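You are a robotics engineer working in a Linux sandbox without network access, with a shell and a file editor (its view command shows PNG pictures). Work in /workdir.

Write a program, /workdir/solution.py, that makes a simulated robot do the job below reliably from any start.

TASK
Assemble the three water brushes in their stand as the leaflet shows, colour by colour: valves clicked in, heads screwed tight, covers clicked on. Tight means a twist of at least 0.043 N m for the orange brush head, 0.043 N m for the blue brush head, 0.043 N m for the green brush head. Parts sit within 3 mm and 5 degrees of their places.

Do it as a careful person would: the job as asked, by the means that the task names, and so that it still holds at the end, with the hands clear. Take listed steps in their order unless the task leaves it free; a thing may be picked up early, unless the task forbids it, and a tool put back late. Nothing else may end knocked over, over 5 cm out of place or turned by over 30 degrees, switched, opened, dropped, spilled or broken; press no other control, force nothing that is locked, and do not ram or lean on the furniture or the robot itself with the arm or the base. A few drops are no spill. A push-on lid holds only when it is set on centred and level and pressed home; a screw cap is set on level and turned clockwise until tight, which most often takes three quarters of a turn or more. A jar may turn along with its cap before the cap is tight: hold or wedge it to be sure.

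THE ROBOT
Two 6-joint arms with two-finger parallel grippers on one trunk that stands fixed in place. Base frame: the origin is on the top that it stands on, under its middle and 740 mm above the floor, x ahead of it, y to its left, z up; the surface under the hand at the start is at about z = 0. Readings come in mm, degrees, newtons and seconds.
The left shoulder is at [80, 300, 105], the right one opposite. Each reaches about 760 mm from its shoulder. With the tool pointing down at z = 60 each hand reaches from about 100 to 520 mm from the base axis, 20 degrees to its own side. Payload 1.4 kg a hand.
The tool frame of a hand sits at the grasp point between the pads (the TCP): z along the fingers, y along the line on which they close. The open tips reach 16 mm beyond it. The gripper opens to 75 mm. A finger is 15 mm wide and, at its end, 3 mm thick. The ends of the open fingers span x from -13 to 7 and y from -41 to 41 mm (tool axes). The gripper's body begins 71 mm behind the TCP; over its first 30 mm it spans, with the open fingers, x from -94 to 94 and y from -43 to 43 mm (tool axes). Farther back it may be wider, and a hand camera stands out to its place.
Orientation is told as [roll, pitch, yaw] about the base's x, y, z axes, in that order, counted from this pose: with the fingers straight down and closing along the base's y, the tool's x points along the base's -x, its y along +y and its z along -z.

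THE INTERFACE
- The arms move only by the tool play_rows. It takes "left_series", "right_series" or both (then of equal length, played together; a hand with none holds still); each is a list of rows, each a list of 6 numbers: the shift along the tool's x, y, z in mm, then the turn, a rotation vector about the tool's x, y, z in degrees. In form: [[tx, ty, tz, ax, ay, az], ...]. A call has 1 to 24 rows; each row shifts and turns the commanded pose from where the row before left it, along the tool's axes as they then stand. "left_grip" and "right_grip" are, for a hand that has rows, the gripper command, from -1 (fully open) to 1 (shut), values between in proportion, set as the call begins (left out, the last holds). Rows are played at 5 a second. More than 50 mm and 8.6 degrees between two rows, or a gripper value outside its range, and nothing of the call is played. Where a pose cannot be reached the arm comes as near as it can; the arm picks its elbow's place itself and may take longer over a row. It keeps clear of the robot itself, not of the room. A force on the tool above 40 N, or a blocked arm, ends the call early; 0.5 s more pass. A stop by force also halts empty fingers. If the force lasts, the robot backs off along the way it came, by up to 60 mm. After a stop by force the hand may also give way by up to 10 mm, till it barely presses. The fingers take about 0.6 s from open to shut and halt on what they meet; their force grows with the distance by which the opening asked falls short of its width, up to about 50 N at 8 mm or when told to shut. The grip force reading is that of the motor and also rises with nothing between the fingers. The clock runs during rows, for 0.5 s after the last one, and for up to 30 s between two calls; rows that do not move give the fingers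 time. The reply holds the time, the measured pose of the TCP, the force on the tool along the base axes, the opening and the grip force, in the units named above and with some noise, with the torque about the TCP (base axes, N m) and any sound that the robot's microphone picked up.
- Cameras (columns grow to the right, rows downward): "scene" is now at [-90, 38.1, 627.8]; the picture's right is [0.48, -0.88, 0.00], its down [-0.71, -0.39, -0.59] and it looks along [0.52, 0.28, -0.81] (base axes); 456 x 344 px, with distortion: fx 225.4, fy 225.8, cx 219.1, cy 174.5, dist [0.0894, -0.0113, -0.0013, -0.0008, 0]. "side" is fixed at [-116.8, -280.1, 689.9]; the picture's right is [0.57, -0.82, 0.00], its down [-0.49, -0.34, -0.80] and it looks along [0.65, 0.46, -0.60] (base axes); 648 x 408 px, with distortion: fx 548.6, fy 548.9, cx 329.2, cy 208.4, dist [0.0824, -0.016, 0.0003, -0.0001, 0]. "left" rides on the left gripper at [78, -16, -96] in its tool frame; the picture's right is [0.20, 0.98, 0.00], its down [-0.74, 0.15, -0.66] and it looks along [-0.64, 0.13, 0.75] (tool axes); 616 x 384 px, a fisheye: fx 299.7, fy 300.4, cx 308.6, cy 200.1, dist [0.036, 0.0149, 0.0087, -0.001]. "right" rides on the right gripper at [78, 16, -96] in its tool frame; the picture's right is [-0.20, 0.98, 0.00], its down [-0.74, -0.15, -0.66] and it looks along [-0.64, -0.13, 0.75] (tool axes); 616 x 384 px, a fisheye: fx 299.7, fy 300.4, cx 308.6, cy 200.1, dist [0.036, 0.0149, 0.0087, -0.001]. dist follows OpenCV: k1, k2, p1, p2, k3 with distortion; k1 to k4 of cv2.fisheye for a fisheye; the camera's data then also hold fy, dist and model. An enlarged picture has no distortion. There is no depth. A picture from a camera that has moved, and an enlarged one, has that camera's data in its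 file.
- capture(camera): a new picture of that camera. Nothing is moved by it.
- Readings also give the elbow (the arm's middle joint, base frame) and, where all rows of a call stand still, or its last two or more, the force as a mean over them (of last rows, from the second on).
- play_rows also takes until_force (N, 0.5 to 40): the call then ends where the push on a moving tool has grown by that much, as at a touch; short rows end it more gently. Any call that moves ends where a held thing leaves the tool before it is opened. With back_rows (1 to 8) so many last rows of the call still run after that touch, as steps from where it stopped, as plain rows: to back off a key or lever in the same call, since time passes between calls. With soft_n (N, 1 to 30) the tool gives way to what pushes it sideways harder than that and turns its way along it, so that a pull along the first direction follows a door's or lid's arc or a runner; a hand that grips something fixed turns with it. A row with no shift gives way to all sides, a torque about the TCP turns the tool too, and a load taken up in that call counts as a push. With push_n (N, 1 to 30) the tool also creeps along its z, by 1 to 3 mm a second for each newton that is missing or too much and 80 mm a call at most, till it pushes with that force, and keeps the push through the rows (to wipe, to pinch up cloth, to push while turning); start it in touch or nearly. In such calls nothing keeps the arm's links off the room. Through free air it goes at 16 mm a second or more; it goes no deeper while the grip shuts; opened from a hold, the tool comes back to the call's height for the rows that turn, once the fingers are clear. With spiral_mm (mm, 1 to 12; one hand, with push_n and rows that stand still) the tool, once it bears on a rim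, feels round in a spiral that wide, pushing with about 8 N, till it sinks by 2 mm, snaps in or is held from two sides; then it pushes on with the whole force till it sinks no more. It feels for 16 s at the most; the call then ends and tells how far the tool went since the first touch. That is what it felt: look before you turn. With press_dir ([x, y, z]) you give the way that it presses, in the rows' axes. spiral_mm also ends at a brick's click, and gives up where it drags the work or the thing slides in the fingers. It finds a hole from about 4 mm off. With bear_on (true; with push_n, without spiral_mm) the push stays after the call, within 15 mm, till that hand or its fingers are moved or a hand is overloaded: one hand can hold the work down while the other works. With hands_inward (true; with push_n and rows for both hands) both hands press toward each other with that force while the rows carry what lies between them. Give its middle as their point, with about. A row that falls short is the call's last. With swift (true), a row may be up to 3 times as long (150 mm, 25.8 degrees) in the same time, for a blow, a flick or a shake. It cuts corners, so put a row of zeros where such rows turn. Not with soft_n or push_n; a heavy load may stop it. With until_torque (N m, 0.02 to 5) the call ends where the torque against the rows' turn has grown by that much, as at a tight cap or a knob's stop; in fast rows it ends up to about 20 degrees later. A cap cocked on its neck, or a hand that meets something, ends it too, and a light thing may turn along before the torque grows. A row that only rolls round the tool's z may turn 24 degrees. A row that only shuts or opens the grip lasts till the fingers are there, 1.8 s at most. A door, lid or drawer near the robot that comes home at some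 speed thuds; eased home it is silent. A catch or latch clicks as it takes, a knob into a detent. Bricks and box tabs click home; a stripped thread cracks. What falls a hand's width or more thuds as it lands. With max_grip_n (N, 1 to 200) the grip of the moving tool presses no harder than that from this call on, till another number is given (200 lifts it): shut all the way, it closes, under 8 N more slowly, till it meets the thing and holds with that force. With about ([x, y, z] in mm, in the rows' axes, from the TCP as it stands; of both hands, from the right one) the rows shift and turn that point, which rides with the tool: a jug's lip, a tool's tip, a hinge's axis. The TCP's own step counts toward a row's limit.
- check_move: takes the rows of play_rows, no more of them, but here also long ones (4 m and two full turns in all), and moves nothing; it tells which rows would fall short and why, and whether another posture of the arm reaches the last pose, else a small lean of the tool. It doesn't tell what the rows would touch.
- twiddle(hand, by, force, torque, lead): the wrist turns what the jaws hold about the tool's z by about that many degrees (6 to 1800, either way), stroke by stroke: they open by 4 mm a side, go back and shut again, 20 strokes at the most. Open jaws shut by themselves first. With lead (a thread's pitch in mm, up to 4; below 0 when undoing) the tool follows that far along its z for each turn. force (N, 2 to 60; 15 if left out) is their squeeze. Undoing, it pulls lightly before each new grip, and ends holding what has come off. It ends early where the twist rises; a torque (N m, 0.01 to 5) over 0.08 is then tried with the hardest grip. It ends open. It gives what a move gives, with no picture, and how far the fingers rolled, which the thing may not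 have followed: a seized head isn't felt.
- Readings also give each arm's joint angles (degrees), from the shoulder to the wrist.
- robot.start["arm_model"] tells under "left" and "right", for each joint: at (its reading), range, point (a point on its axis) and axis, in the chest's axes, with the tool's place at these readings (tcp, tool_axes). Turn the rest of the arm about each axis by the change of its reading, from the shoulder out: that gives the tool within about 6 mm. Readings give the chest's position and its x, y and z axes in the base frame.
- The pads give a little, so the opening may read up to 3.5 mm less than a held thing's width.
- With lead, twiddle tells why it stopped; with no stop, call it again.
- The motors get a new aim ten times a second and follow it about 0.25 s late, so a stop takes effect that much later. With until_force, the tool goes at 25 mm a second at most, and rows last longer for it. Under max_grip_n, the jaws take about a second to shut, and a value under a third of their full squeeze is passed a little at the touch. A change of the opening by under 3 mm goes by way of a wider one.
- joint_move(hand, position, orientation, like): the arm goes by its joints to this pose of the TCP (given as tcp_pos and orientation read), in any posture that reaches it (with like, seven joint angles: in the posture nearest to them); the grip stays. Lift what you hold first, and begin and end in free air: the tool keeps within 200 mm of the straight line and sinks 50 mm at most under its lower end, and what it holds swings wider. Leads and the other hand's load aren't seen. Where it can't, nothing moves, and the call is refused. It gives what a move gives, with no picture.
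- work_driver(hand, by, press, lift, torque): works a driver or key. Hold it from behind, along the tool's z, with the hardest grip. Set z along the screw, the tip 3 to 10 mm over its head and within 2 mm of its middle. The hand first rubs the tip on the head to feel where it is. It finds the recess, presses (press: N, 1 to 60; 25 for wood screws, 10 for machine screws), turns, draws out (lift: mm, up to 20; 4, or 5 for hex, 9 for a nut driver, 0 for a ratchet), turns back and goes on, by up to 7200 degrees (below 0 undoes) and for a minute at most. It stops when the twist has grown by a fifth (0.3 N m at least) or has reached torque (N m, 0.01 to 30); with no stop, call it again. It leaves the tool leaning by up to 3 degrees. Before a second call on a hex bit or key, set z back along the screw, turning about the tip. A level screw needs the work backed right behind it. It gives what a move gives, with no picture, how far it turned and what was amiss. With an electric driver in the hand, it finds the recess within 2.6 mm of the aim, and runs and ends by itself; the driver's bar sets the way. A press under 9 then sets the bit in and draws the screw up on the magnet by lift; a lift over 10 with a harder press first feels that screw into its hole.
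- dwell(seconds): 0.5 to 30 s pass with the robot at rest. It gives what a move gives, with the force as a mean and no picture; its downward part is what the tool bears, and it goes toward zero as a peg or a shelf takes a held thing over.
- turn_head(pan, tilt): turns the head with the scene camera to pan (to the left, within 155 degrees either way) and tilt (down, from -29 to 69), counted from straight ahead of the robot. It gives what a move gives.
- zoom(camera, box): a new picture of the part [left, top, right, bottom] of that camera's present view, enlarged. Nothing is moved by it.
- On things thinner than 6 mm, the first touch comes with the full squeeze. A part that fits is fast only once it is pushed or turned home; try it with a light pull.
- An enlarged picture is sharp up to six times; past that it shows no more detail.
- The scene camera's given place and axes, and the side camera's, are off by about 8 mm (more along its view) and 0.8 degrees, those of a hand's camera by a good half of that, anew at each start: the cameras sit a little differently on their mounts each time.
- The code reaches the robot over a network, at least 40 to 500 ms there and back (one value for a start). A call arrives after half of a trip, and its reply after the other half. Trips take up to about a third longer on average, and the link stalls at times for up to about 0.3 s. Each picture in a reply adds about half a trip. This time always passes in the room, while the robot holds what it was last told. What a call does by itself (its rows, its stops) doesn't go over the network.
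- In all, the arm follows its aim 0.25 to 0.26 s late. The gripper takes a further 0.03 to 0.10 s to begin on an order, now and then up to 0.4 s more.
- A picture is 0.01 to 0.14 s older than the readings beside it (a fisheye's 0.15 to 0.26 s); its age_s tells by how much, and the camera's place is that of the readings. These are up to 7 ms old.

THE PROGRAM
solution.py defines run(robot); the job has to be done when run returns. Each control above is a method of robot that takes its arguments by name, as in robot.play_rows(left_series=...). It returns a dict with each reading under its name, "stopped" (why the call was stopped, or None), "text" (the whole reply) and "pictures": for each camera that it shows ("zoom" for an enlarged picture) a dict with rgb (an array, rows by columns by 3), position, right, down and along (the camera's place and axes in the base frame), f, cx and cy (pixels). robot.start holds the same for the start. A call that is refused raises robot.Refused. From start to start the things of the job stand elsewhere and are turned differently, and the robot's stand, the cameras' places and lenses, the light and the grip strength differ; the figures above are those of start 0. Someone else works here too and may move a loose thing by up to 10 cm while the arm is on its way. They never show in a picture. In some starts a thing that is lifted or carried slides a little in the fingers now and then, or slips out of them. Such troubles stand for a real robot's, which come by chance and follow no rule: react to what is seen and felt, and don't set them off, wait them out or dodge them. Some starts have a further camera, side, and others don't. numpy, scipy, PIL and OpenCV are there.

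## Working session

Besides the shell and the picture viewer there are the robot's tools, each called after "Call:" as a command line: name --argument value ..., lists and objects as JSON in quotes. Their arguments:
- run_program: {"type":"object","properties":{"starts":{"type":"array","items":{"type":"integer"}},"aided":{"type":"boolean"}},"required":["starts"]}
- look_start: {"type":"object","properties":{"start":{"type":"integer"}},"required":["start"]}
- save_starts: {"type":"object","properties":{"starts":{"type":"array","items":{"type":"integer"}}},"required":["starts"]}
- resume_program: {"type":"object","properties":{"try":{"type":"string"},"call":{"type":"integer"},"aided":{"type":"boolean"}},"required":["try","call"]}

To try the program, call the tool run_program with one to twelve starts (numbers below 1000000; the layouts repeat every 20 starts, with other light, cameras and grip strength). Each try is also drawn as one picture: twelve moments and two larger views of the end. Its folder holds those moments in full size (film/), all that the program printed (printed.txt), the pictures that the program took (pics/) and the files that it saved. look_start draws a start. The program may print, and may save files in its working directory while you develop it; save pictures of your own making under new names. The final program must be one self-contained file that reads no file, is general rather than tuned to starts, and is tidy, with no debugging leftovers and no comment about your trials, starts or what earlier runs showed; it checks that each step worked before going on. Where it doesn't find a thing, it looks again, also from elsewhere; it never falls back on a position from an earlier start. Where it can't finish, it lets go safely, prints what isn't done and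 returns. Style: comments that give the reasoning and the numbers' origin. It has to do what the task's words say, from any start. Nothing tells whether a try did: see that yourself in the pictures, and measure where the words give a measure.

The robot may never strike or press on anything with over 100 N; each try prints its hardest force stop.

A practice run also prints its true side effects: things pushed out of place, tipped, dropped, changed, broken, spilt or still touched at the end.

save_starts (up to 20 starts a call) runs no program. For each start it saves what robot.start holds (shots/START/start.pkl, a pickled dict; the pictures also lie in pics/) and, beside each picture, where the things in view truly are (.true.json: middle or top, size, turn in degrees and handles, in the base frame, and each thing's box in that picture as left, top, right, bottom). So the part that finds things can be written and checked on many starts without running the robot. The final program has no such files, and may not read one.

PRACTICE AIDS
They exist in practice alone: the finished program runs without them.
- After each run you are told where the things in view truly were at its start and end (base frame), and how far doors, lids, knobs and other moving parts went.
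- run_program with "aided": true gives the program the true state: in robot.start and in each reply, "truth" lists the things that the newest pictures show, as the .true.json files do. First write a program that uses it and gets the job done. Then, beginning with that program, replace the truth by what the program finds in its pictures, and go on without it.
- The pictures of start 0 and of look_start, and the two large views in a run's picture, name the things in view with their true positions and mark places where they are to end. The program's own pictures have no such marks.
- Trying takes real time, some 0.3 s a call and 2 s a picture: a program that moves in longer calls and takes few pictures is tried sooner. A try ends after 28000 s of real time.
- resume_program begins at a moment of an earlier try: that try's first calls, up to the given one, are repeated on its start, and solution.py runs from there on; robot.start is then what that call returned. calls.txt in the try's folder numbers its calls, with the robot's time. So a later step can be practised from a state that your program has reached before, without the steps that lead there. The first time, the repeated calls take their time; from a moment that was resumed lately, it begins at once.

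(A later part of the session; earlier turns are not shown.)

Call:
run_program --starts '[29,110,152,66,131,1]'

```text
start 29: the program ran to its end; ended at 210 s after 81 calls; force stops 0; side effects: brushes barrel orange is still touched; picture: runs/061_start29/film.png
truly, at the start (base frame, mm): orange brush barrel middle [721.0, 189.0, 22.0], turned 90.0 degrees; blue brush barrel middle [721.0, 129.0, 22.0], turned 90.0 degrees; green brush barrel middle [721.0, 249.0, 22.0], turned 90.0 degrees; orange brush valve middle [335.0, 130.0, 22.0], turned 180.0 degrees; orange brush head middle [270.0, 250.0, 39.0], turned 180.0 degrees; orange bristle cover middle [205.0, 190.0, 33.0], turned 180.0 degrees; blue brush valve middle [335.0, 250.0, 22.0], turned 180.0 degrees; blue brush head middle [270.0, 190.0, 40.0], turned 180.0 degrees; blue bristle cover middle [205.0, 130.0, 33.0], turned 180.0 degrees; green brush valve middle [335.0, 190.0, 22.0], turned 180.0 degrees; green brush head middle [270.0, 130.0, 42.0], turned 180.0 degrees; green bristle cover middle [205.0, 250.0, 33.0], turned 180.0 degrees; water brush stand middle [485.0, 180.0, 29.0], turned 180.0 degrees; brush project board middle [485.0, 160.0, 12.0], turned 180.0 degrees; water brush leaflet middle [520.0, -157.0, 133.0], turned -176.0 degrees
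truly, at the end (base frame, mm): orange brush barrel middle [728.0, 191.0, 36.0], turned 126.0 degrees; blue brush barrel middle [721.0, 129.0, 22.0], turned 90.0 degrees; green brush barrel middle [721.0, 249.0, 22.0], turned 90.0 degrees; orange brush valve middle [335.0, 130.0, 22.0], turned 180.0 degrees; orange brush head middle [270.0, 250.0, 39.0], turned 180.0 degrees; orange bristle cover middle [205.0, 190.0, 33.0], turned -180.0 degrees; blue brush valve middle [335.0, 250.0, 22.0], turned 180.0 degrees; blue brush head middle [270.0, 190.0, 40.0], turned -180.0 degrees; blue bristle cover middle [205.0, 130.0, 33.0], turned 180.0 degrees; green brush valve middle [335.0, 190.0, 22.0], turned -180.0 degrees; green brush head middle [270.0, 130.0, 42.0], turned -180.0 degrees; green bristle cover middle [205.0, 250.0, 33.0], turned -180.0 degrees; water brush stand middle [485.0, 180.0, 29.0], turned -180.0 degrees; brush project board middle [485.0, 160.0, 12.0], turned -180.0 degrees; water brush leaflet middle [520.0, -157.0, 133.0], turned -176.0 degrees
orange barrel: held like this, it can't be brought to its place
orange barrel: held like this, it can't be brought to its place
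orange barrel: held like this, it can't be brought to its place
orange barrel: the hand is held up on its way down
orange barrel: held like this, it can't be brought to its place
orange barrel: held like this, it can't be brought to its place
orange barrel: held like this, it can't be brought to its place
orange barrel: the hand is held up on its way down
orange barrel: it can't be set down where it was
Not done: orange barrel, blue barrel, green barrel, orange valve, blue valve, green valve, orange head, blue head, green head, orange cover, blue cover, green cover

start 110: the program ran to its end; ended at 1683 s after 650 calls; force stops 0; side effects: none; picture: runs/061_start110/film.png
truly, at the start (base frame, mm): orange brush barrel middle [721.0, 189.0, 22.0], turned 90.0 degrees; blue brush barrel middle [721.0, 129.0, 22.0], turned 90.0 degrees; green brush barrel middle [721.0, 249.0, 22.0], turned 90.0 degrees; orange brush valve middle [335.0, 130.0, 22.0], turned 180.0 degrees; orange brush head middle [270.0, 250.0, 39.0], turned 180.0 degrees; orange bristle cover middle [205.0, 190.0, 33.0], turned 180.0 degrees; blue brush valve middle [335.0, 250.0, 22.0], turned 180.0 degrees; blue brush head middle [270.0, 190.0, 40.0], turned 180.0 degrees; blue bristle cover middle [205.0, 130.0, 33.0], turned 180.0 degrees; green brush valve middle [335.0, 190.0, 22.0], turned 180.0 degrees; green brush head middle [270.0, 130.0, 42.0], turned 180.0 degrees; green bristle cover middle [205.0, 250.0, 33.0], turned 180.0 degrees; water brush stand middle [485.0, 180.0, 29.0], turned 180.0 degrees; water brush leaflet middle [434.0, -121.0, 133.0], turned 178.0 degrees; brush project board middle [485.0, 160.0, 12.0], turned 180.0 degrees
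truly, at the end (base frame, mm): orange brush barrel middle [550.0, 180.0, 69.0], turned 117.0 degrees; blue brush barrel middle [485.0, 180.0, 69.0], turned -128.0 degrees; green brush barrel middle [420.0, 180.0, 69.0], turned -22.0 degrees; orange brush valve middle [550.0, 180.0, 121.0], turned -89.0 degrees; orange brush head middle [550.0, 180.0, 143.0], turned -121.0 degrees; orange bristle cover middle [550.0, 180.0, 161.0], turned -125.0 degrees; blue brush valve middle [485.0, 180.0, 121.0], turned 138.0 degrees; blue brush head middle [485.0, 180.0, 144.0], turned 135.0 degrees; blue bristle cover middle [485.0, 180.0, 161.0], turned -165.0 degrees; green brush valve middle [420.0, 180.0, 121.0], turned -127.0 degrees; green brush head middle [420.0, 180.0, 146.0], turned -112.0 degrees; green bristle cover middle [420.0, 180.0, 161.0], turned 141.0 degrees; water brush leaflet middle [434.0, -121.0, 133.0], turned 178.0 degrees; water brush stand middle [485.0, 180.0, 29.0], turned 180.0 degrees; brush project board middle [485.0, 160.0, 12.0], turned 180.0 degrees
blue head: there is no clear way for the arm
All three brushes are assembled.

start 152: the program ran to its end; ended at 1381 s after 543 calls; force stops 0; side effects: none; picture: runs/061_start152/film.png
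truly, at the start (base frame, mm): orange brush barrel middle [721.0, 189.0, 22.0], turned 90.0 degrees; blue brush barrel middle [721.0, 129.0, 22.0], turned 90.0 degrees; green brush barrel middle [721.0, 249.0, 22.0], turned 90.0 degrees; orange brush valve middle [335.0, 130.0, 22.0], turned 180.0 degrees; orange brush head middle [270.0, 250.0, 39.0], turned 180.0 degrees; orange bristle cover middle [205.0, 190.0, 33.0], turned 180.0 degrees; blue brush valve middle [335.0, 250.0, 22.0], turned 180.0 degrees; blue brush head middle [270.0, 190.0, 40.0], turned 180.0 degrees; blue bristle cover middle [205.0, 130.0, 33.0], turned 180.0 degrees; green brush valve middle [335.0, 190.0, 22.0], turned 180.0 degrees; green brush head middle [270.0, 130.0, 42.0], turned 180.0 degrees; green bristle cover middle [205.0, 250.0, 33.0], turned 180.0 degrees; water brush stand middle [485.0, 180.0, 29.0], turned 180.0 degrees; brush project board middle [485.0, 160.0, 12.0], turned 180.0 degrees; water brush leaflet middle [536.0, -128.0, 133.0], turned -179.0 degrees
truly, at the end (base frame, mm): orange brush barrel middle [551.0, 180.0, 69.0], turned -19.0 degrees; blue brush barrel middle [485.0, 180.0, 69.0], turned -81.0 degrees; green brush barrel middle [421.0, 180.0, 69.0], turned 27.0 degrees; orange brush valve middle [551.0, 180.0, 121.0], turned -76.0 degrees; orange brush head middle [551.0, 180.0, 143.0], turned -123.0 degrees; orange bristle cover middle [551.0, 180.0, 161.0], turned -96.0 degrees; blue brush valve middle [485.0, 180.0, 121.0], turned 176.0 degrees; blue brush head middle [485.0, 180.0, 148.0], turned 177.0 degrees; blue bristle cover middle [205.0, 130.0, 33.0], turned 180.0 degrees; green brush valve middle [421.0, 180.0, 121.0], turned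 -78.0 degrees; green brush head middle [421.0, 180.0, 146.0], turned -72.0 degrees; green bristle cover middle [421.0, 180.0, 161.0], turned 142.0 degrees; water brush leaflet middle [536.0, -128.0, 133.0], turned -179.0 degrees; water brush stand middle [486.0, 180.0, 29.0], turned 180.0 degrees; brush project board middle [485.0, 160.0, 12.0], turned 180.0 degrees
blue head: the hand is held up on its way down
blue head: the hand is held up on its way down
blue head: the hand is held up on its way down
blue head: the hand is held up on its way down
blue head: the hand is held up on its way down
blue head: the hand is held up on its way down
Not done: blue head, blue cover

start 66: the program ran to its end; ended at 1501 s after 615 calls; force stops 0; side effects: none; picture: runs/061_start66/film.png
truly, at the start (base frame, mm): orange brush barrel middle [721.0, 189.0, 22.0], turned 90.0 degrees; blue brush barrel middle [721.0, 129.0, 22.0], turned 90.0 degrees; green brush barrel middle [721.0, 249.0, 22.0], turned 90.0 degrees; orange brush valve middle [335.0, 130.0, 22.0], turned 180.0 degrees; orange brush head middle [270.0, 250.0, 39.0], turned 180.0 degrees; orange bristle cover middle [205.0, 190.0, 33.0], turned 180.0 degrees; blue brush valve middle [335.0, 250.0, 22.0], turned 180.0 degrees; blue brush head middle [270.0, 190.0, 40.0], turned 180.0 degrees; blue bristle cover middle [205.0, 130.0, 33.0], turned 180.0 degrees; green brush valve middle [335.0, 190.0, 22.0], turned 180.0 degrees; green brush head middle [270.0, 130.0, 42.0], turned 180.0 degrees; green bristle cover middle [205.0, 250.0, 33.0], turned 180.0 degrees; water brush stand middle [485.0, 180.0, 29.0], turned 180.0 degrees; brush project board middle [485.0, 160.0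, 12.0], turned 180.0 degrees; water brush leaflet middle [575.0, -146.0, 133.0], turned 178.0 degrees
truly, at the end (base frame, mm): orange brush barrel middle [550.0, 180.0, 69.0], turned 128.0 degrees; blue brush barrel middle [485.0, 180.0, 69.0], turned 13.0 degrees; green brush barrel middle [420.0, 180.0, 69.0], turned -58.0 degrees; orange brush valve middle [550.0, 180.0, 121.0], turned -50.0 degrees; orange brush head middle [550.0, 180.0, 143.0], turned -89.0 degrees; orange bristle cover middle [550.0, 180.0, 161.0], turned -126.0 degrees; blue brush valve middle [485.0, 180.0, 121.0], turned -81.0 degrees; blue brush head middle [485.0, 180.0, 144.0], turned -83.0 degrees; blue bristle cover middle [485.0, 180.0, 161.0], turned -165.0 degrees; green brush valve middle [420.0, 180.0, 121.0], turned -154.0 degrees; green brush head middle [420.0, 180.0, 146.0], turned -143.0 degrees; green bristle cover middle [420.0, 180.0, 161.0], turned 141.0 degrees; water brush leaflet middle [575.0, -146.0, 133.0], turned 178.0 degrees; water brush stand middle [485.0, 180.0, 29.0], turned 180.0 degrees; brush project board middle [485.0, 160.0, 12.0], turned 180.0 degrees
blue head: there is no clear way for the arm
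All three brushes are assembled.

start 131: the program ran to its end; ended at 1503 s after 627 calls; force stops 1, the hardest at 40 N; side effects: none; picture: runs/061_start131/film.png
truly, at the start (base frame, mm): orange brush barrel middle [721.0, 189.0, 22.0], turned 90.0 degrees; blue brush barrel middle [721.0, 129.0, 22.0], turned 90.0 degrees; green brush barrel middle [721.0, 249.0, 22.0], turned 90.0 degrees; orange brush valve middle [335.0, 130.0, 22.0], turned 180.0 degrees; orange brush head middle [270.0, 250.0, 39.0], turned 180.0 degrees; orange bristle cover middle [205.0, 190.0, 33.0], turned 180.0 degrees; blue brush valve middle [335.0, 250.0, 22.0], turned 180.0 degrees; blue brush head middle [270.0, 190.0, 40.0], turned 180.0 degrees; blue bristle cover middle [205.0, 130.0, 33.0], turned 180.0 degrees; green brush valve middle [335.0, 190.0, 22.0], turned 180.0 degrees; green brush head middle [270.0, 130.0, 42.0], turned 180.0 degrees; green bristle cover middle [205.0, 250.0, 33.0], turned 180.0 degrees; water brush stand middle [485.0, 180.0, 29.0], turned 180.0 degrees; water brush leaflet middle [468.0, -137.0, 133.0], turned 176.0 degrees; brush project board middle [485.0, 160.0, 12.0], turned 180.0 degrees
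truly, at the end (base frame, mm): orange brush barrel middle [551.0, 180.0, 69.0], turned 62.0 degrees; blue brush barrel middle [486.0, 180.0, 69.0], turned 14.0 degrees; green brush barrel middle [420.0, 181.0, 69.0], turned -19.0 degrees; orange brush valve middle [551.0, 180.0, 121.0], turned -123.0 degrees; orange brush head middle [551.0, 180.0, 143.0], turned -161.0 degrees; orange bristle cover middle [551.0, 180.0, 161.0], turned -126.0 degrees; blue brush valve middle [486.0, 180.0, 121.0], turned -122.0 degrees; blue brush head middle [486.0, 180.0, 144.0], turned -84.0 degrees; blue bristle cover middle [486.0, 180.0, 161.0], turned -166.0 degrees; green brush valve middle [420.0, 181.0, 121.0], turned -123.0 degrees; green brush head middle [420.0, 181.0, 146.0], turned -105.0 degrees; green bristle cover middle [420.0, 181.0, 161.0], turned -145.0 degrees; water brush leaflet middle [468.0, -137.0, 133.0], turned 176.0 degrees; water brush stand middle [485.0, 180.0, 29.0], turned 180.0 degrees; brush project board middle [485.0, 160.0, 12.0], turned 180.0 degrees
blue valve: the arm stopped (stopped in row 1 (left hand): the force on the tool passed its limit at 40 N (the readings are from after the stop); the commanded pose is now the measured one)
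All three brushes are assembled.

start 1: the program ran to its end; ended at 1685 s after 622 calls; force stops 0; side effects: none; picture: runs/061_start1/film.png
truly, at the start (base frame, mm): orange brush barrel middle [721.0, 189.0, 22.0], turned 90.0 degrees; blue brush barrel middle [721.0, 129.0, 22.0], turned 90.0 degrees; green brush barrel middle [721.0, 249.0, 22.0], turned 90.0 degrees; orange brush valve middle [335.0, 130.0, 22.0], turned 180.0 degrees; orange brush head middle [270.0, 250.0, 39.0], turned 180.0 degrees; orange bristle cover middle [205.0, 190.0, 33.0], turned 180.0 degrees; blue brush valve middle [335.0, 250.0, 22.0], turned 180.0 degrees; blue brush head middle [270.0, 190.0, 40.0], turned 180.0 degrees; blue bristle cover middle [205.0, 130.0, 33.0], turned 180.0 degrees; green brush valve middle [335.0, 190.0, 22.0], turned 180.0 degrees; green brush head middle [270.0, 130.0, 42.0], turned 180.0 degrees; green bristle cover middle [205.0, 250.0, 33.0], turned 180.0 degrees; water brush stand middle [485.0, 180.0, 29.0], turned 180.0 degrees; brush project board middle [485.0, 160.0, 12.0], turned 180.0 degrees; water brush leaflet middle [531.0, -145.0, 133.0], turned -177.0 degrees
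truly, at the end (base frame, mm): orange brush barrel middle [552.0, 179.0, 69.0], turned -27.0 degrees; blue brush barrel middle [486.0, 180.0, 69.0], turned -82.0 degrees; green brush barrel middle [422.0, 180.0, 69.0], turned -132.0 degrees; orange brush valve middle [552.0, 179.0, 121.0], turned -82.0 degrees; orange brush head middle [552.0, 179.0, 143.0], turned -121.0 degrees; orange bristle cover middle [552.0, 179.0, 161.0], turned -95.0 degrees; blue brush valve middle [486.0, 180.0, 121.0], turned 172.0 degrees; blue brush head middle [486.0, 180.0, 148.0], turned 157.0 degrees; blue bristle cover middle [205.0, 130.0, 33.0], turned 180.0 degrees; green brush valve middle [422.0, 180.0, 121.0], turned 125.0 degrees; green brush head middle [422.0, 180.0, 146.0], turned 130.0 degrees; green bristle cover middle [422.0, 180.0, 161.0], turned 140.0 degrees; water brush leaflet middle [531.0, -145.0, 133.0], turned -177.0 degrees; water brush stand middle [486.0, 180.0, 29.0], turned 180.0 degrees; brush project board middle [485.0, 160.0, 12.0], turned 180.0 degrees
orange barrel: its place is not seen where it was
blue head: the hand is held up on its way down
blue head: the hand is held up on its way down
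blue head: the hand is held up on its way down
blue head: the hand is held up on its way down
blue head: the hand is held up on its way down
blue head: the hand is held up on its way down
Not done: blue head, blue cover
```

```bash
cd /workdir; ls runs | tail -12; wc -l src/*.py; cat lg.sh; cat res.sh
```

```text
055_start29
056_start29
057_start29
058_start29
059_start0
060_start0
061_start1
061_start110
061_start131
061_start152
061_start29
061_start66
   90 src/a_geom.py
  159 src/b_arm.py
  194 src/c_view.py
  159 src/d_shapes.py
   42 src/e_calib.py
  202 src/f_hand.py
  127 src/g_room.py
  127 src/h_find.py
  123 src/i_eyes.py
  168 src/j_plan.py
  377 src/k_job.py
  107 src/z_dev.py
 1875 total
#!/bin/bash
# lg.sh rundir from_pattern lines
awk -v p="$2" '$0~p{f=1} f' /workdir/runs/$1/log.txt | grep -v "^pic" | sed -E 's/^   \. //; s/   fit //; s/\.shape//; s/ +/ /g; s/\[ /[/g; s/ F \[[^]]*\]//' | cut -c1-${4:-150} | head -${3:-60}
#!/bin/bash
# res.sh rundir checkpoint [stop_after]
cat /workdir/src/[a-z]_*.py > /workdir/solution.py
python - <<PY
import pickle,base64
c=pickle.load(open('/workdir/runs/$1/ckpt.pkl','rb'))['$2']
open('/workdir/solution.py','a').write('\nRESUME=%r\nSTOP_AFTER=%r\n'%(base64.b64encode(pickle.dumps(c)),'$3'))
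print('call',c['n'])
PY
```

```bash
cd /workdir; cat src/a_geom.py src/b_arm.py
```

```text
import itertools
from contextlib import suppress
from dataclasses import dataclass

import cv2
import numpy as np
from scipy.ndimage import median_filter
from scipy.optimize import least_squares
from scipy.spatial import ConvexHull
from scipy.spatial.transform import Rotation

UP = np.array([0.0, 0.0, 1.0])
TOOL_DOWN = np.diag([-1.0, 1.0, -1.0])  # the tool's axes at roll = pitch = yaw = 0


class Trouble(Exception):
    """A step did not work; the message says what was seen or felt."""


class Stopped(Trouble):
    """The robot ended a move early."""


class Unseen(Trouble):
    """Something is not where it was, so the table has to be looked over again."""


def unit(v):
    v = np.asarray(v, float)
    return v / (np.linalg.norm(v, axis=-1, keepdims=True) + 1e-12)


def turn(degrees):
    """Rotation matrix of a rotation vector."""
    return cv2.Rodrigues(np.radians(np.asarray(degrees, float)))[0]


def turn_of(matrix):
    """Rotation vector of a rotation matrix, in degrees."""
    return Rotation.from_matrix(matrix).as_rotvec(degrees=True)


def angle(a, b):
    return np.degrees(np.arccos(np.clip(unit(a) @ unit(b), -1, 1)))


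def frame(position, axes=np.eye(3)):
    pose = np.eye(4)
    pose[:3, :3], pose[:3, 3] = axes, position
    return pose


def place(pose, points):
    return np.asarray(points, float) @ pose[:3, :3].T + pose[:3, 3]


def shifted(pose, by):
    return frame(pose[:3, 3] + by, pose[:3, :3])


def nudged(pose, step):
    """The pose shifted by step[:3] and turned about its own origin by step[3:], in outer axes."""
    return frame(pose[:3, 3] + step[:3], turn(step[3:]) @ pose[:3, :3])


def gap(goal, pose):
    """The step that nudges pose on to goal."""
    return np.r_[goal[:3, 3] - pose[:3, 3], turn_of(goal[:3, :3] @ pose[:3, :3].T)]


def tool_axes(heading, pitch, roll=0.0):
    """Fingers towards heading and pitch degrees below level; the camera is beneath at roll 0."""
    return turn([0, 0, heading]) @ turn([0, pitch - 90, 0]) @ TOOL_DOWN @ turn([0, 0, roll])


def along(position, axis):
    """A pose whose z is the given axis: all that a round part needs."""
    z = unit(axis)
    x = unit(np.cross(np.eye(3)[np.argmin(abs(z))], z))
    return frame(position, np.c_[x, np.cross(z, x), z])


def outside(excess):
    """Distance to a box or cylinder, from how far each coordinate lies beyond it; below 0 inside."""
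    return np.linalg.norm(np.maximum(excess, 0), axis=1) + np.minimum(excess.max(1), 0)


inverse = np.linalg.inv


# ---------------------------------------------------------------- the arm and its errors

JOINTS = [0, 1, 3, 4, 5, 6]  # of the seven readings the third stands for no joint
STIFFNESS = np.array([80, 80, 80, 10, 10, 10.0])  # N m per radian, measured by pressing on the stand
# With fewer mm than this of reach to spare, a quick change of reach leaves the hand centimetres off
# its readings for some seconds. There the reach is changed slowly, and not at all in going up and down.
STRETCHED = 33.0


class Arm:
    """The left arm as its motors read it, and as it truly stands.

    The difference is a fixed offset in each joint, sag in shoulder and elbow, and the camera's
    seat on its mount. At the start pose the hand's place reads true, so shift takes out again
    what these errors would move it by there.
    """

    def __init__(self, start, reply):
        model, chest = start["arm_model"]["left"], np.array(start["chest position"])
        self.zero = np.array(model["at"])[JOINTS]
        self.low, self.high = np.array(model["range"])[JOINTS].T
        self.points = np.array(model["point"])[JOINTS] + chest
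        self.axes = unit(np.array(model["axis"])[JOINTS])
        axes = Rotation.from_matrix(np.array(model["tool_axes"]).T).as_matrix()
        self.tool = frame(np.array(model["tcp"]) + chest, axes)
        self.mount = inverse(read_pose(reply)) @ camera_pose(reply["pictures"]["left"])
        # The errors before any picture is taken: six joint offsets (degrees; the first is only a
        # choice of frame, the wrist's make up most of the 2 to 6 that the data sheet admits), sag
        # of shoulder and elbow (degrees per N m), the camera's shift (mm) and turn (degrees).
        self.expected = np.r_[np.zeros(6), 0.0, 0.22, np.zeros(6)]
        self.doubt = np.diag(np.r_[0.01, 0.6, 0.6, 5, 5, 5, 0.1, 0.12, 4, 4, 4, 0.5, 0.5, 0.5] ** 2)
        self.errors, self.shift = self.expected.copy(), np.zeros(3)
        self.set_errors(self.errors)
        # Upper arm upright, forearm level, fingers down: from here the links' sizes are read.
        tool, points, _ = self.chain(np.array([0, 0, 90, 90, 90, 0]))
        self.square = points[:4]
        self.wrist_link = points[3, 2] - points[4, 2]
        self.wrist_centre = place(inverse(tool), points[3] - self.wrist_link * UP)

    def chain(self, q):
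        """The tool's pose, and a point on and the axis of each joint."""
        axes, shift, points, joint_axes = np.eye(3), np.zeros(3), [], []
        for point, axis, by in zip(self.points, self.axes, q - self.zero):
            points.append(axes @ point + shift)
            joint_axes.append(axes @ axis)
            axes = axes @ turn(axis * by)
            shift = points[-1] - axes @ point
        return frame(shift, axes) @ self.tool, np.array(points), np.array(joint_axes)

    def bent(self, q, errors=None):
        """True joint angles for read ones. The links' masses (kg) are guesses that the sag scales."""
        errors = self.errors if errors is None else errors
        tool, points, axes = self.chain(q)
        middles = np.vstack([(points[1:4] + points[2:5]) / 2, points[5], place(tool, [-40, 0, -90])])
        weights = 9.81e-3 * np.array([1.2, 1.0, 0.45, 0.4, 0.7])
        true = q + errors[:6]
        for j in (1, 2):
            moment = weights[j - 1:] @ (middles[j - 1:] - points[j])
            true[j] += errors[5 + j] * (moment[0] * axes[j, 1] - moment[1] * axes[j, 0])
        return true

    def true_pose(self, q, errors=None):
        return shifted(self.chain(self.bent(q, errors))[0], self.shift)

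    def set_errors(self, errors):
        """Takes on these errors, and gives the change of shift that goes with them."""
        self.errors = errors
        change = self.tool[:3, 3] - self.true_pose(self.zero)[:3, 3]
        self.shift = self.shift + change
        return change

    def camera(self, errors=None):
        """The camera's pose in the tool frame."""
        return nudged(self.mount, (self.errors if errors is None else errors)[8:])

    def closed_form(self, pose):
        """Joint angles for an arm whose three pitch axes are exactly parallel, elbow up."""
        base, shoulder, elbow, wrist = self.square
        fingers, centre = pose[:3, 2], place(pose, self.wrist_centre)
        bearing = np.arctan2(centre[1] - base[1], centre[0] - base[0])
        out, left = np.array([np.cos(bearing), np.sin(bearing), 0]), np.array([-np.sin(bearing), np.cos(bearing), 0])
        # In the arm's plane, as complex numbers: outward + i * upward.
        way = complex(fingers @ out, fingers[2])
        span = complex((centre - base) @ out - (shoulder - base)[0], centre[2] - shoulder[2])
        span -= self.wrist_link * way / abs(way)
        upper, fore = (complex(v[0], v[2]) for v in (elbow - shoulder, wrist - elbow))
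        cosine = (abs(span) ** 2 - abs(upper) ** 2 - abs(fore) ** 2) / (2 * abs(upper * fore))
        if abs(cosine) > 1:
            return None
        bend = np.arccos(cosine)
        lean = -np.angle(span / (abs(upper) + abs(fore) * np.exp(-1j * bend)) / upper)
        fold = bend + np.angle(fore / upper)
        yaw_axis = unit(np.cross(left, fingers))
        q = np.degrees([-bearing, lean, fold + np.pi / 2, np.angle(np.exp(-1j * (lean + fold)) / way),
                        np.arccos(np.clip(-fingers @ left, -1, 1)),
                        np.arctan2(yaw_axis @ pose[:3, 1], yaw_axis @ pose[:3, 0])])
        return q

    def solve(self, pose):
        """Joint angles at which the chain has this pose; None if it is too far away."""
        q = self.closed_form(pose)
        again = None if q is None else self.closed_form(self.chain(q)[0])
        return None if again is None else 2 * q - again

    def reach(self, pose, slack=-5):
        """Read joint angles that truly put the tool there and keep slack degrees from the stops."""
        true = self.solve(shifted(pose, -self.shift))
        if true is None:
            return None
        q = true - self.errors[:6]
        q = q + true - self.bent(q)
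        return q if self.slack(q) > slack else None

    def spare(self, q):
        """The reach left. The arm is 516 mm long and straight when the elbow reads 14 degrees, or sooner by the shift."""
        return 516 * (1 - np.cos(np.radians(max(q[2] + self.errors[2] - 14, 0)) / 2)) - max(self.shift[0], 0)

    def slack(self, q):
        """Degrees to the nearest joint stop, or mm of reach to spare."""
        return min((q - self.low).min(), (self.high - q).min(), self.spare(q))

    def clearance(self, q, balls):
        """How far balls (x, y, z, radius) keep from the robot's base plate, mast, foot and upper arm.

        The sizes are those at which the robot's own guard holds the hand back, as check_move tells.
        """
        foot, shoulder, elbow = self.chain(q)[1][:3]
        distances = [outside(balls[:, [0, 2]] - [110, 56])]
        for a, b, radius in ((0 * UP, 600 * UP, 65), (foot * [1, 1, 0], foot + 45 * UP, 66), (shoulder, elbow, 50)):
            share = np.clip((balls[:, :3] - a) @ (b - a) / ((b - a) @ (b - a)), 0, 1)
            distances.append(np.linalg.norm(balls[:, :3] - a - share[:, None] * (b - a), axis=1) - radius)
        return (np.min(distances, 0) - balls[:, 3]).min()

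    def pressing(self, q, point, force):
        """The angles to ask for so that, standing at q, this point of the tool pushes with force."""
        tool, points, axes = self.chain(self.bent(q))
        torques = np.cross(axes, place(tool, point) - points) @ force / 1000
        return q + np.degrees(torques / STIFFNESS)

    def way_back(self, q, way):
        """This way for the tool to leave q, less the part that would change a stretched arm's reach."""
        points = self.chain(q)[1]
        outward = unit(points[3] - points[1])
        return way - (way @ outward) * outward if self.spare(q) < STRETCHED else way

    def bearing(self, point):
        return np.degrees(np.arctan2(*(point - self.points[0])[1::-1]))


def read_pose(reply):
    axes = Rotation.from_euler("xyz", reply["left_orientation"], degrees=True).as_matrix()
    return frame(reply["left_tcp_pos"], axes @ TOOL_DOWN)


def camera_pose(picture):
    axes = np.c_[picture["right"], picture["down"], picture["along"]]
    return frame(picture["position"], Rotation.from_matrix(axes).as_matrix())
```

```bash
cd /workdir; cat src/f_hand.py src/g_room.py src/e_calib.py
```

```text
# ---------------------------------------------------------------- moving the hand

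def hand_balls(opening, mount):
    """Balls (x, y, z, radius) that cover fingers, palm, wrist and camera, in the tool frame."""
    rows = []
    for side in (-1, 1):
        corners = finger_corners(opening, side)
        for a, b in ((0, 2), (1, 3), (0, 6), (1, 4), (4, 7), (7, 8), (2, 5), (5, 9), (3, 10), (8, 10), (4, 10), (0, 9)):
            steps = 2 + int(np.linalg.norm(corners[a] - corners[b]) / 7)
            rows += [np.r_[p, 0] for p in np.linspace(corners[a], corners[b], steps)]
    rows += [[x, y, -72, 12] for x in np.linspace(-84, -3, 6) for y in np.linspace(-40, 40, 5)]
    rows += [[-44, 0, z, 48] for z in (-115, -155, -195)]
    # The camera is a 24 mm cube behind its lens, on a stalk.
    rows += [np.r_[place(mount, [x, y, z]), 5] for x in (-9, 9) for y in (-9, 9) for z in (-21, -3)]
    rows += [[x, -12, -108, 9] for x in (10, 25, 40, 55, 70)]
    return np.array(rows, float)


EASE = np.array([11, 7.8, 5.4, 3.6, 2.4, 1.5, 0.9, 0.5, 0.25, 0.1, 0]) / 15  # share of a run-up left after each row


class Hand:
    """The left hand.

    aim is the pose the motors were last told, in their own reckoning, and lead how far it has to lie
    ahead of where they are to end. goal is the true pose last asked for, force the push asked for there.
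    held is the thing in the fingers, or None, and hold its pose in the tool frame.
    """

    def __init__(self, robot):
        # The start's own reading is some tenths of a mm off its picture, so a new pair is taken.
        self.first = dict(robot.dwell(seconds=0.5), pictures=robot.capture(camera="left")["pictures"])
        self.robot, self.arm, self.heard = robot, Arm(robot.start, self.first), ""
        self.note(self.first)
        self.aim, self.lead = read_pose(self.first), np.zeros(6)
        self.goal, self.force, self.held, self.hold = self.pose, 0.0, None, None

    def note(self, reply):
        self.reply, self.opening = reply, reply["left_opening"]
        self.heard += " ".join(line for line in reply["text"].splitlines() if line.startswith("heard"))
        exact = self.arm.solve(read_pose(reply))
        self.q = np.array(reply["left_joint angles"])[JOINTS] if exact is None else exact

    @property
    def pose(self):
        return self.arm.true_pose(self.q)

    @property
    def foot(self):
        """The middle of the held thing's lower end, in the tool frame."""
        return self.hold[:3, 3]

    def balls(self):
        """Balls that cover the hand as it is now, with what it holds."""
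        balls = hand_balls(self.opening, self.arm.mount)
        if self.held is None:
            return balls
        heights = np.linspace(self.held.shape.radius, self.held.shape.length - 3, 10)[:, None]
        return np.vstack([balls, np.c_[place(self.hold, heights * UP), np.full(10, self.held.shape.radius)]])

    def view(self, picture):
        # The camera's place is told with more digits than the tool's, so the angles come from it.
        exact = self.arm.solve(camera_pose(picture) @ inverse(self.arm.mount))
        self.q = self.q if exact is None else exact
        return View(picture, self.pose @ self.arm.camera(), self.pose, self.opening)

    def look(self):
        return self.view(self.robot.capture(camera="left")["pictures"]["left"])

    def zoom(self, points, margin):
        box = View(self.first["pictures"]["left"], self.pose @ self.arm.camera()).box(points, margin)
        return self.view(self.robot.zoom(camera="left", box=box)["pictures"]["zoom"])

    def angles(self, pose):
        q = self.arm.reach(pose)
        if q is None:
            raise Trouble("the arm does not reach there")
        return q

    def aim_for(self, q):
        return nudged(self.arm.chain(q)[0], self.lead)

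    def spaced(self, aims, pace):
        """Rows of at most pace mm and 8 degrees from the present aim through these."""
        rows = [self.aim]
        for aim in aims:
            start, step = rows[-1], gap(aim, rows[-1])
            count = int(max(np.linalg.norm(step[:3]) / pace, np.linalg.norm(step[3:]) / 8)) + 1
            rows += [nudged(start, step * (k + 1) / count) for k in range(count)]
        return rows[1:]

    def play(self, aims, **options):
        """Takes the aim through these poses, a row each. A stop ends it, and raises Stopped."""
        for first in range(0, len(aims), 24):
            rows, reached = [], self.aim
            for aim in aims[first:first + 24]:
                step = inverse(reached) @ aim
                # The robot rounds shifts to 0.1 mm; unless that is done here too, the two aims drift apart.
                shift, by = step[:3, 3].round(1), turn_of(step[:3, :3]).round(2)
                rows.append(np.r_[shift, by].tolist())
                reached = reached @ frame(shift, turn(by))
            reply = self.robot.play_rows(left_series=rows, **options)
            self.aim = reached
            self.note(reply)
            if reply["stopped"] or "out of reach" in reply["text"]:
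                self.settle()
                raise Stopped(f"the arm stopped ({reply['stopped'] or 'out of reach'})")

    def settle(self):
        """Takes off any push and makes the aim known again, which after a stop may be anywhere within 20 mm.

        Rows count from the last aim; only a move by the joints names its pose outright.
        """
        q = np.clip(self.q, self.arm.low + 1, self.arm.high - 1)
        self.aim, self.lead, self.goal, self.force = self.arm.chain(q)[0], np.zeros(6), self.pose, 0.0
        orientation = Rotation.from_matrix(self.aim[:3, :3] @ TOOL_DOWN).as_euler("xyz", degrees=True)
        # It is refused right at the robot's own body, where the guard has drawn the aim back to about here.
        with suppress(self.robot.Refused):
            self.note(self.robot.joint_move(hand="left", position=self.aim[:3, 3].tolist(),
                                            orientation=orientation.tolist(), like=np.insert(q, 2, 0).tolist()))

    def grip(self, opening, force=200):
        self.play([self.aim] * 2, left_grip=float(np.clip(1 - opening / 37.5, -1, 1)), max_grip_n=force)

    def check_grip(self, thing):
        # A light or skew grip reads up to 4 mm more, a barrel held by its neck 4 mm less.
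        if not 0.6 * thing.kind.width < self.opening < thing.kind.width + 5:
            raise Trouble(f"the fingers stand at {self.opening:.0f} mm, not on it")

    def shut(self, thing, force=200):
        self.grip(0, force)
        self.check_grip(thing)
        self.held, self.hold = thing, hold_after(self.pose, thing.pose)

    def let_go(self, thing):
        self.grip(jaws(thing))
        self.held = self.hold = None

    def follow(self, path):
        """Goes through these read joint angles, and comes to rest."""
        steps = [self.q]
        for q in path:
            before, after = (min(self.arm.spare(end), STRETCHED) for end in (steps[-1], q))
            steps += list(np.linspace(steps[-1], q, 2 + int(abs(after - before) / 1.2))[1:])
        aims = self.spaced([self.aim_for(q) for q in steps[1:]], 35)
        self.play(aims + aims[-1:] * (4 if after < STRETCHED else 1))
        self.goal, self.force = self.arm.true_pose(path[-1]), 0.0
        # The hand lags by 7 mm at most. Beyond that the robot's guard has moved the aim without a word.
        if np.linalg.norm(gap(self.aim, read_pose(self.reply))[:3]) > 10:
            self.settle()

    def rise(self, mm):
        self.follow(rising(self.arm, self.q)[1:round(mm / 8) + 1])

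    def arrive(self, goal, point, within, tries, back=UP):
        """Brings a point of the tool to where goal puts it, within (level, upright) mm.

        Small steps make the joints stick and jump by millimetres, but a run-up from 15 mm back that
        eases out ends alike each time, to about 0.5 mm. So the run-up is repeated with a better aim.
        """
        q = self.angles(goal)
        run_up = 15 * self.arm.way_back(q, back)
        if self.arm.reach(shifted(goal, run_up), 2) is None:
            run_up = self.arm.true_pose(rising(self.arm, q)[2])[:3, 3] - goal[:3, 3]
        for attempt in range(tries):
            aim = self.aim_for(q)
            rise = self.spaced([shifted(aim, run_up)], 6)
            self.play(rise + rise[-1:] * 2 + [shifted(aim, run_up * left) for left in EASE])
            self.goal, self.force = goal, 0.0
            miss = place(goal, point) - place(self.pose, point)
            if np.hypot(*miss[:2]) < within[0] and abs(miss[2]) < within[1]:
                return
            lag = gap(aim, read_pose(self.reply))
            # Friction and sag make for 7 mm at most: aiming farther would only press on something in the way.
            if np.linalg.norm(lag[:3]) > 10:
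                raise Trouble("the hand is held up on its way down")
            self.lead += (0.6 if attempt else 0.9) * (lag - self.lead)

    def press(self, point, *stretches, **options):
        """Goes through (goal, force, rows) stretches while a point of the tool pushes straight down.

        The joints are springs, so a force is asked for by aiming as far beyond the goal as they
        give under it. Unlike a plain push downward, that does not skid sideways.
        """
        aims = []
        for goal, force, rows in stretches:
            start = self.goal @ frame(point)
            step = gap(goal @ frame(point), start)
            for share in np.arange(1, rows + 1) / rows:
                q = self.angles(nudged(start, share * step) @ frame(-point))
                aims.append(self.aim_for(self.arm.pressing(q, point, -(self.force + share * (force - self.force)) * UP)))
            self.goal, self.force = goal, force
        self.play(self.spaced(aims + aims[-1:], 30), **options)

    def wiggle(self, point, tug, heading):
        """Keeps goal and push, and tugs a point of the tool to and fro with tug N along three level lines."""
        q = self.angles(self.goal)
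        forces = [tug * share * turn([0, 0, heading + line])[:, 0] - self.force * UP
                  for line in (0, 60, 120) for share in (0.6, 1, 0.6, 0, -0.6, -1, -0.6, 0)]
        self.play(self.spaced([self.aim_for(self.arm.pressing(q, point, force)) for force in forces], 45))


# ---------------------------------------------------------------- what stands where

class Thing:
    """A part of a brush. Its state goes from loose over held and set (on its place) to fast."""

    def __init__(self, colour, kind):
        self.colour, self.kind, self.state, self.pose = colour, kind, "loose", None
        self.shape = HEADS[colour] if kind is HEAD else kind.shape
        self.first_pose = None  # where it was first picked up

    def __str__(self):
        return f"{self.colour} {self.kind.name}"


class Room:
    """What is known of the things on the board, and how they stand in the way."""

    def __init__(self):
        self.stand, self.holes = None, {}
        self.things = {(colour, kind): Thing(colour, kind) for kind in KINDS for colour in COLOURS}

    @property
    def floor(self):
        """The board's height; until the stand is found, that of the table with a 10 mm board on it."""
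        return 10.0 if self.stand is None else self.stand[2, 3] - Stand.HEIGHT

    def hole(self, colour):
        return place(self.stand, self.holes[colour])

    def set_stand(self, pose):
        """Notes the stand's pose, which is level, and takes along what is in it."""
        self.stand = frame(pose[:3, 3], turn([0, 0, np.degrees(np.arctan2(pose[1, 0], pose[0, 0]))]))
        for thing in self.things.values():
            if thing.state in ("set", "fast"):
                thing.pose = frame(self.hole(thing.colour) + thing.kind.home * UP)

    def lost(self):
        return [thing for thing in self.things.values() if thing.state == "loose" and thing.pose is None]

    def tallest(self):
        """The height under which everything stays, wherever it may have been moved to."""
        tops = [place(thing.pose, thing.shape.length * UP)[2] for thing in self.things.values() if thing.state == "fast"]
        return max(tops + [self.floor + max(shape.length for shape in HEADS.values()) + 3])

    def clearance(self, balls, apart=(), floor=None):
        """How far balls (x, y, z, radius) keep from the floor and from all but the things in apart."""
        at = balls[:, :3]
        # The hand keeps to its own half of the table: in the other half the leaflet leans away.
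        distance = np.minimum(at[:, 2] - (self.floor if floor is None else floor), at[:, 1] - 5 + 0.3 * at[:, 2])
        if self.stand is not None:
            local = place(inverse(self.stand), at)
            for half, top in (((Stand.LENGTH / 2, Stand.WIDTH / 2), 0), (np.divide(Stand.PLATE, 2), -Stand.BLOCK)):
                distance = np.minimum(distance, outside(np.c_[abs(local[:, :2]) - half, local[:, 2] - top]))
        for thing in self.things.values():
            if thing.pose is not None and thing not in apart:
                local, half = place(inverse(thing.pose), at), thing.shape.length / 2
                excess = np.c_[np.hypot(local[:, 0], local[:, 1]) - thing.shape.radius, abs(local[:, 2] - half) - half]
                distance = np.minimum(distance, outside(excess))
        return min((distance - balls[:, 3]).min(), self.cradle_clearance(balls))

    def cradle_clearance(self, balls):
        """The same for the barrels' cradles: bars 6 by 25 by 15 mm, 31 mm to each side of a barrel's middle.

        The fingers go there by close sight, so each mm counts double.
        """
        least = np.inf
        for barrel in (self.things[colour, BARREL] for colour in COLOURS):
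            pose = barrel.pose if barrel.first_pose is None else barrel.first_pose
            if pose is not None:
                offset = balls[:, :3] - place(pose, 51 * UP)
                excess = np.c_[abs(abs(offset @ pose[:3, 2]) - 31) - 3, abs(offset @ np.cross(UP, pose[:3, 2])) - 12.5,
                               balls[:, 2] - self.floor - 15]
                least = min(least, 2 * (outside(excess) - balls[:, 3]).min())
        return least

    def hiding(self, apart=(), also=(), doubt=3.0):
        """A test of which points are hidden from an eye, also by further (shape, pose) pairs.

        Loose things were seen from afar only, so they count as doubt mm wider.
        """
        blockers = [(thing.shape, thing.pose, doubt if thing.state == "loose" else 0.8)
                    for thing in self.things.values() if thing.pose is not None and thing not in apart]

        def hidden(points, eye):
            blocked = np.zeros(len(points), bool)
            if self.stand is not None and STAND not in apart:
                back = inverse(self.stand)
                blocked = STAND.blocks(place(back, points), place(back, eye))
            for shape, pose, margin in blockers + [(*pair, 0.8) for pair in also]:
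                back = inverse(pose)
                blocked |= shape.blocks(place(back, points), place(back, eye), margin)
            return blocked
        return hidden


def carried(pose, balls):
    return np.c_[place(pose, balls[:, :3]), balls[:, 3]]


def rising(arm, q):
    """Joint angles that raise the tool from q in steps of about 8 mm, straight up while that is in reach."""
    path = [q]
    for _ in range(20):
        q = path[-1]
        higher = arm.reach(shifted(arm.true_pose(q), 8 * arm.way_back(q, UP)), min(4, arm.slack(q) - 0.3))
        path.append(np.r_[q[0], q[1] - 0.6, max(q[2] - 0.5, min(q[2], 30)), q[3:]] if higher is None else higher)
    return path


def route(arm, room, start, goal, balls, margin, floor=None):
    """Joint angles from start up, across and down to goal, no higher than keeps margin mm clear, or None."""
    def clear(path, floor=None):
        placed = [carried(arm.true_pose(q), balls) for q in path]
        return min(min(room.clearance(at, floor=floor), arm.clearance(q, at)) for q, at in zip(path, placed))

    up, down = rising(arm, start), rising(arm, goal)
    ends = clear([start]), clear([goal])
    for a, b in sorted(itertools.product((0, 2, 5, 9, 14, 20), repeat=2), key=sum):
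        widest = abs(down[b] - up[a]).max()
        across = list(np.linspace(up[a], down[b], int(widest / 3) + 2)[1:])
        # A short step may stay as near to things as its ends are.
        if (clear(across, floor) >= min(margin, min(ends) - 1 + widest / 2)
                and clear(up[:a + 1]) >= min(margin, ends[0] - 3) and clear(down[:b + 1]) >= min(margin, ends[1] - 3)):
            return up[3:a:3] + up[a:a + 1] + across + down[:b][::3][::-1]
    return None


# ---------------------------------------------------------------- calibration on the stand

def seat_camera(hand):
    """Finds how the camera sits on the hand, from where it sees the open fingertips."""
    arm, tool = hand.arm, hand.pose
    view = hand.zoom(place(tool, [[7, side * hand.opening / 2, 0] for side in (-1, 1)]), 15)
    view.hand = []
    lever = view.eye - tool[:3, 3]
    fit = Fit(view, Fingers(hand.opening), view.tool, spread_of(4, 0.5, lever=lever))
    if fit.support < 0.6:
        return False
    arm.errors[8:] = arm.expected[8:] = gap(inverse(fit.pose) @ view.pose, arm.mount)
    effect = np.kron(np.eye(2), tool[:3, :3].T)
    effect[:3, 3:] = tool[:3, :3].T @ np.radians(np.cross(np.eye(3), lever).T)
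    arm.doubt[8:, 8:] = effect @ (fit.spread + spread_of(0.3, 0.2)) @ effect.T
    return True


def calibrate(arm, sightings, stand):
    """Sets the arm's errors so that all sightings of the stand agree, and gives the stand's pose.

    A sighting is (read joint angles, the camera's pose, a Fit of the stand from there).
    """
    measured = []
    for q, camera, fit in sightings:
        # Play in the joints moves the camera by about 0.5 mm and 0.12 degrees from pose to pose.
        spread = fit.spread + spread_of(0.5, 0.12, lever=camera[:3, 3] - fit.pose[:3, 3])
        measured.append((q, camera, fit.pose, inverse(np.linalg.cholesky(spread))))

    trust = inverse(np.linalg.cholesky(arm.doubt))

    def misses(x):
        errors, pose = x[:14], nudged(stand, np.r_[x[14:17], 0, 0, x[17]])
        rows = [weight @ gap(camera @ inverse(arm.true_pose(q, errors) @ arm.camera(errors)) @ pose, seen)
                for q, camera, seen, weight in measured]
        return np.concatenate(rows + [trust @ (errors - arm.expected), x[14:] / 30])

    best = least_squares(misses, np.r_[arm.errors, np.zeros(4)], loss="soft_l1", f_scale=2.0, max_nfev=15)
    change = arm.set_errors(best.x[:14])
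    return nudged(stand, np.r_[best.x[14:17] + change, 0, 0, best.x[17]])
```

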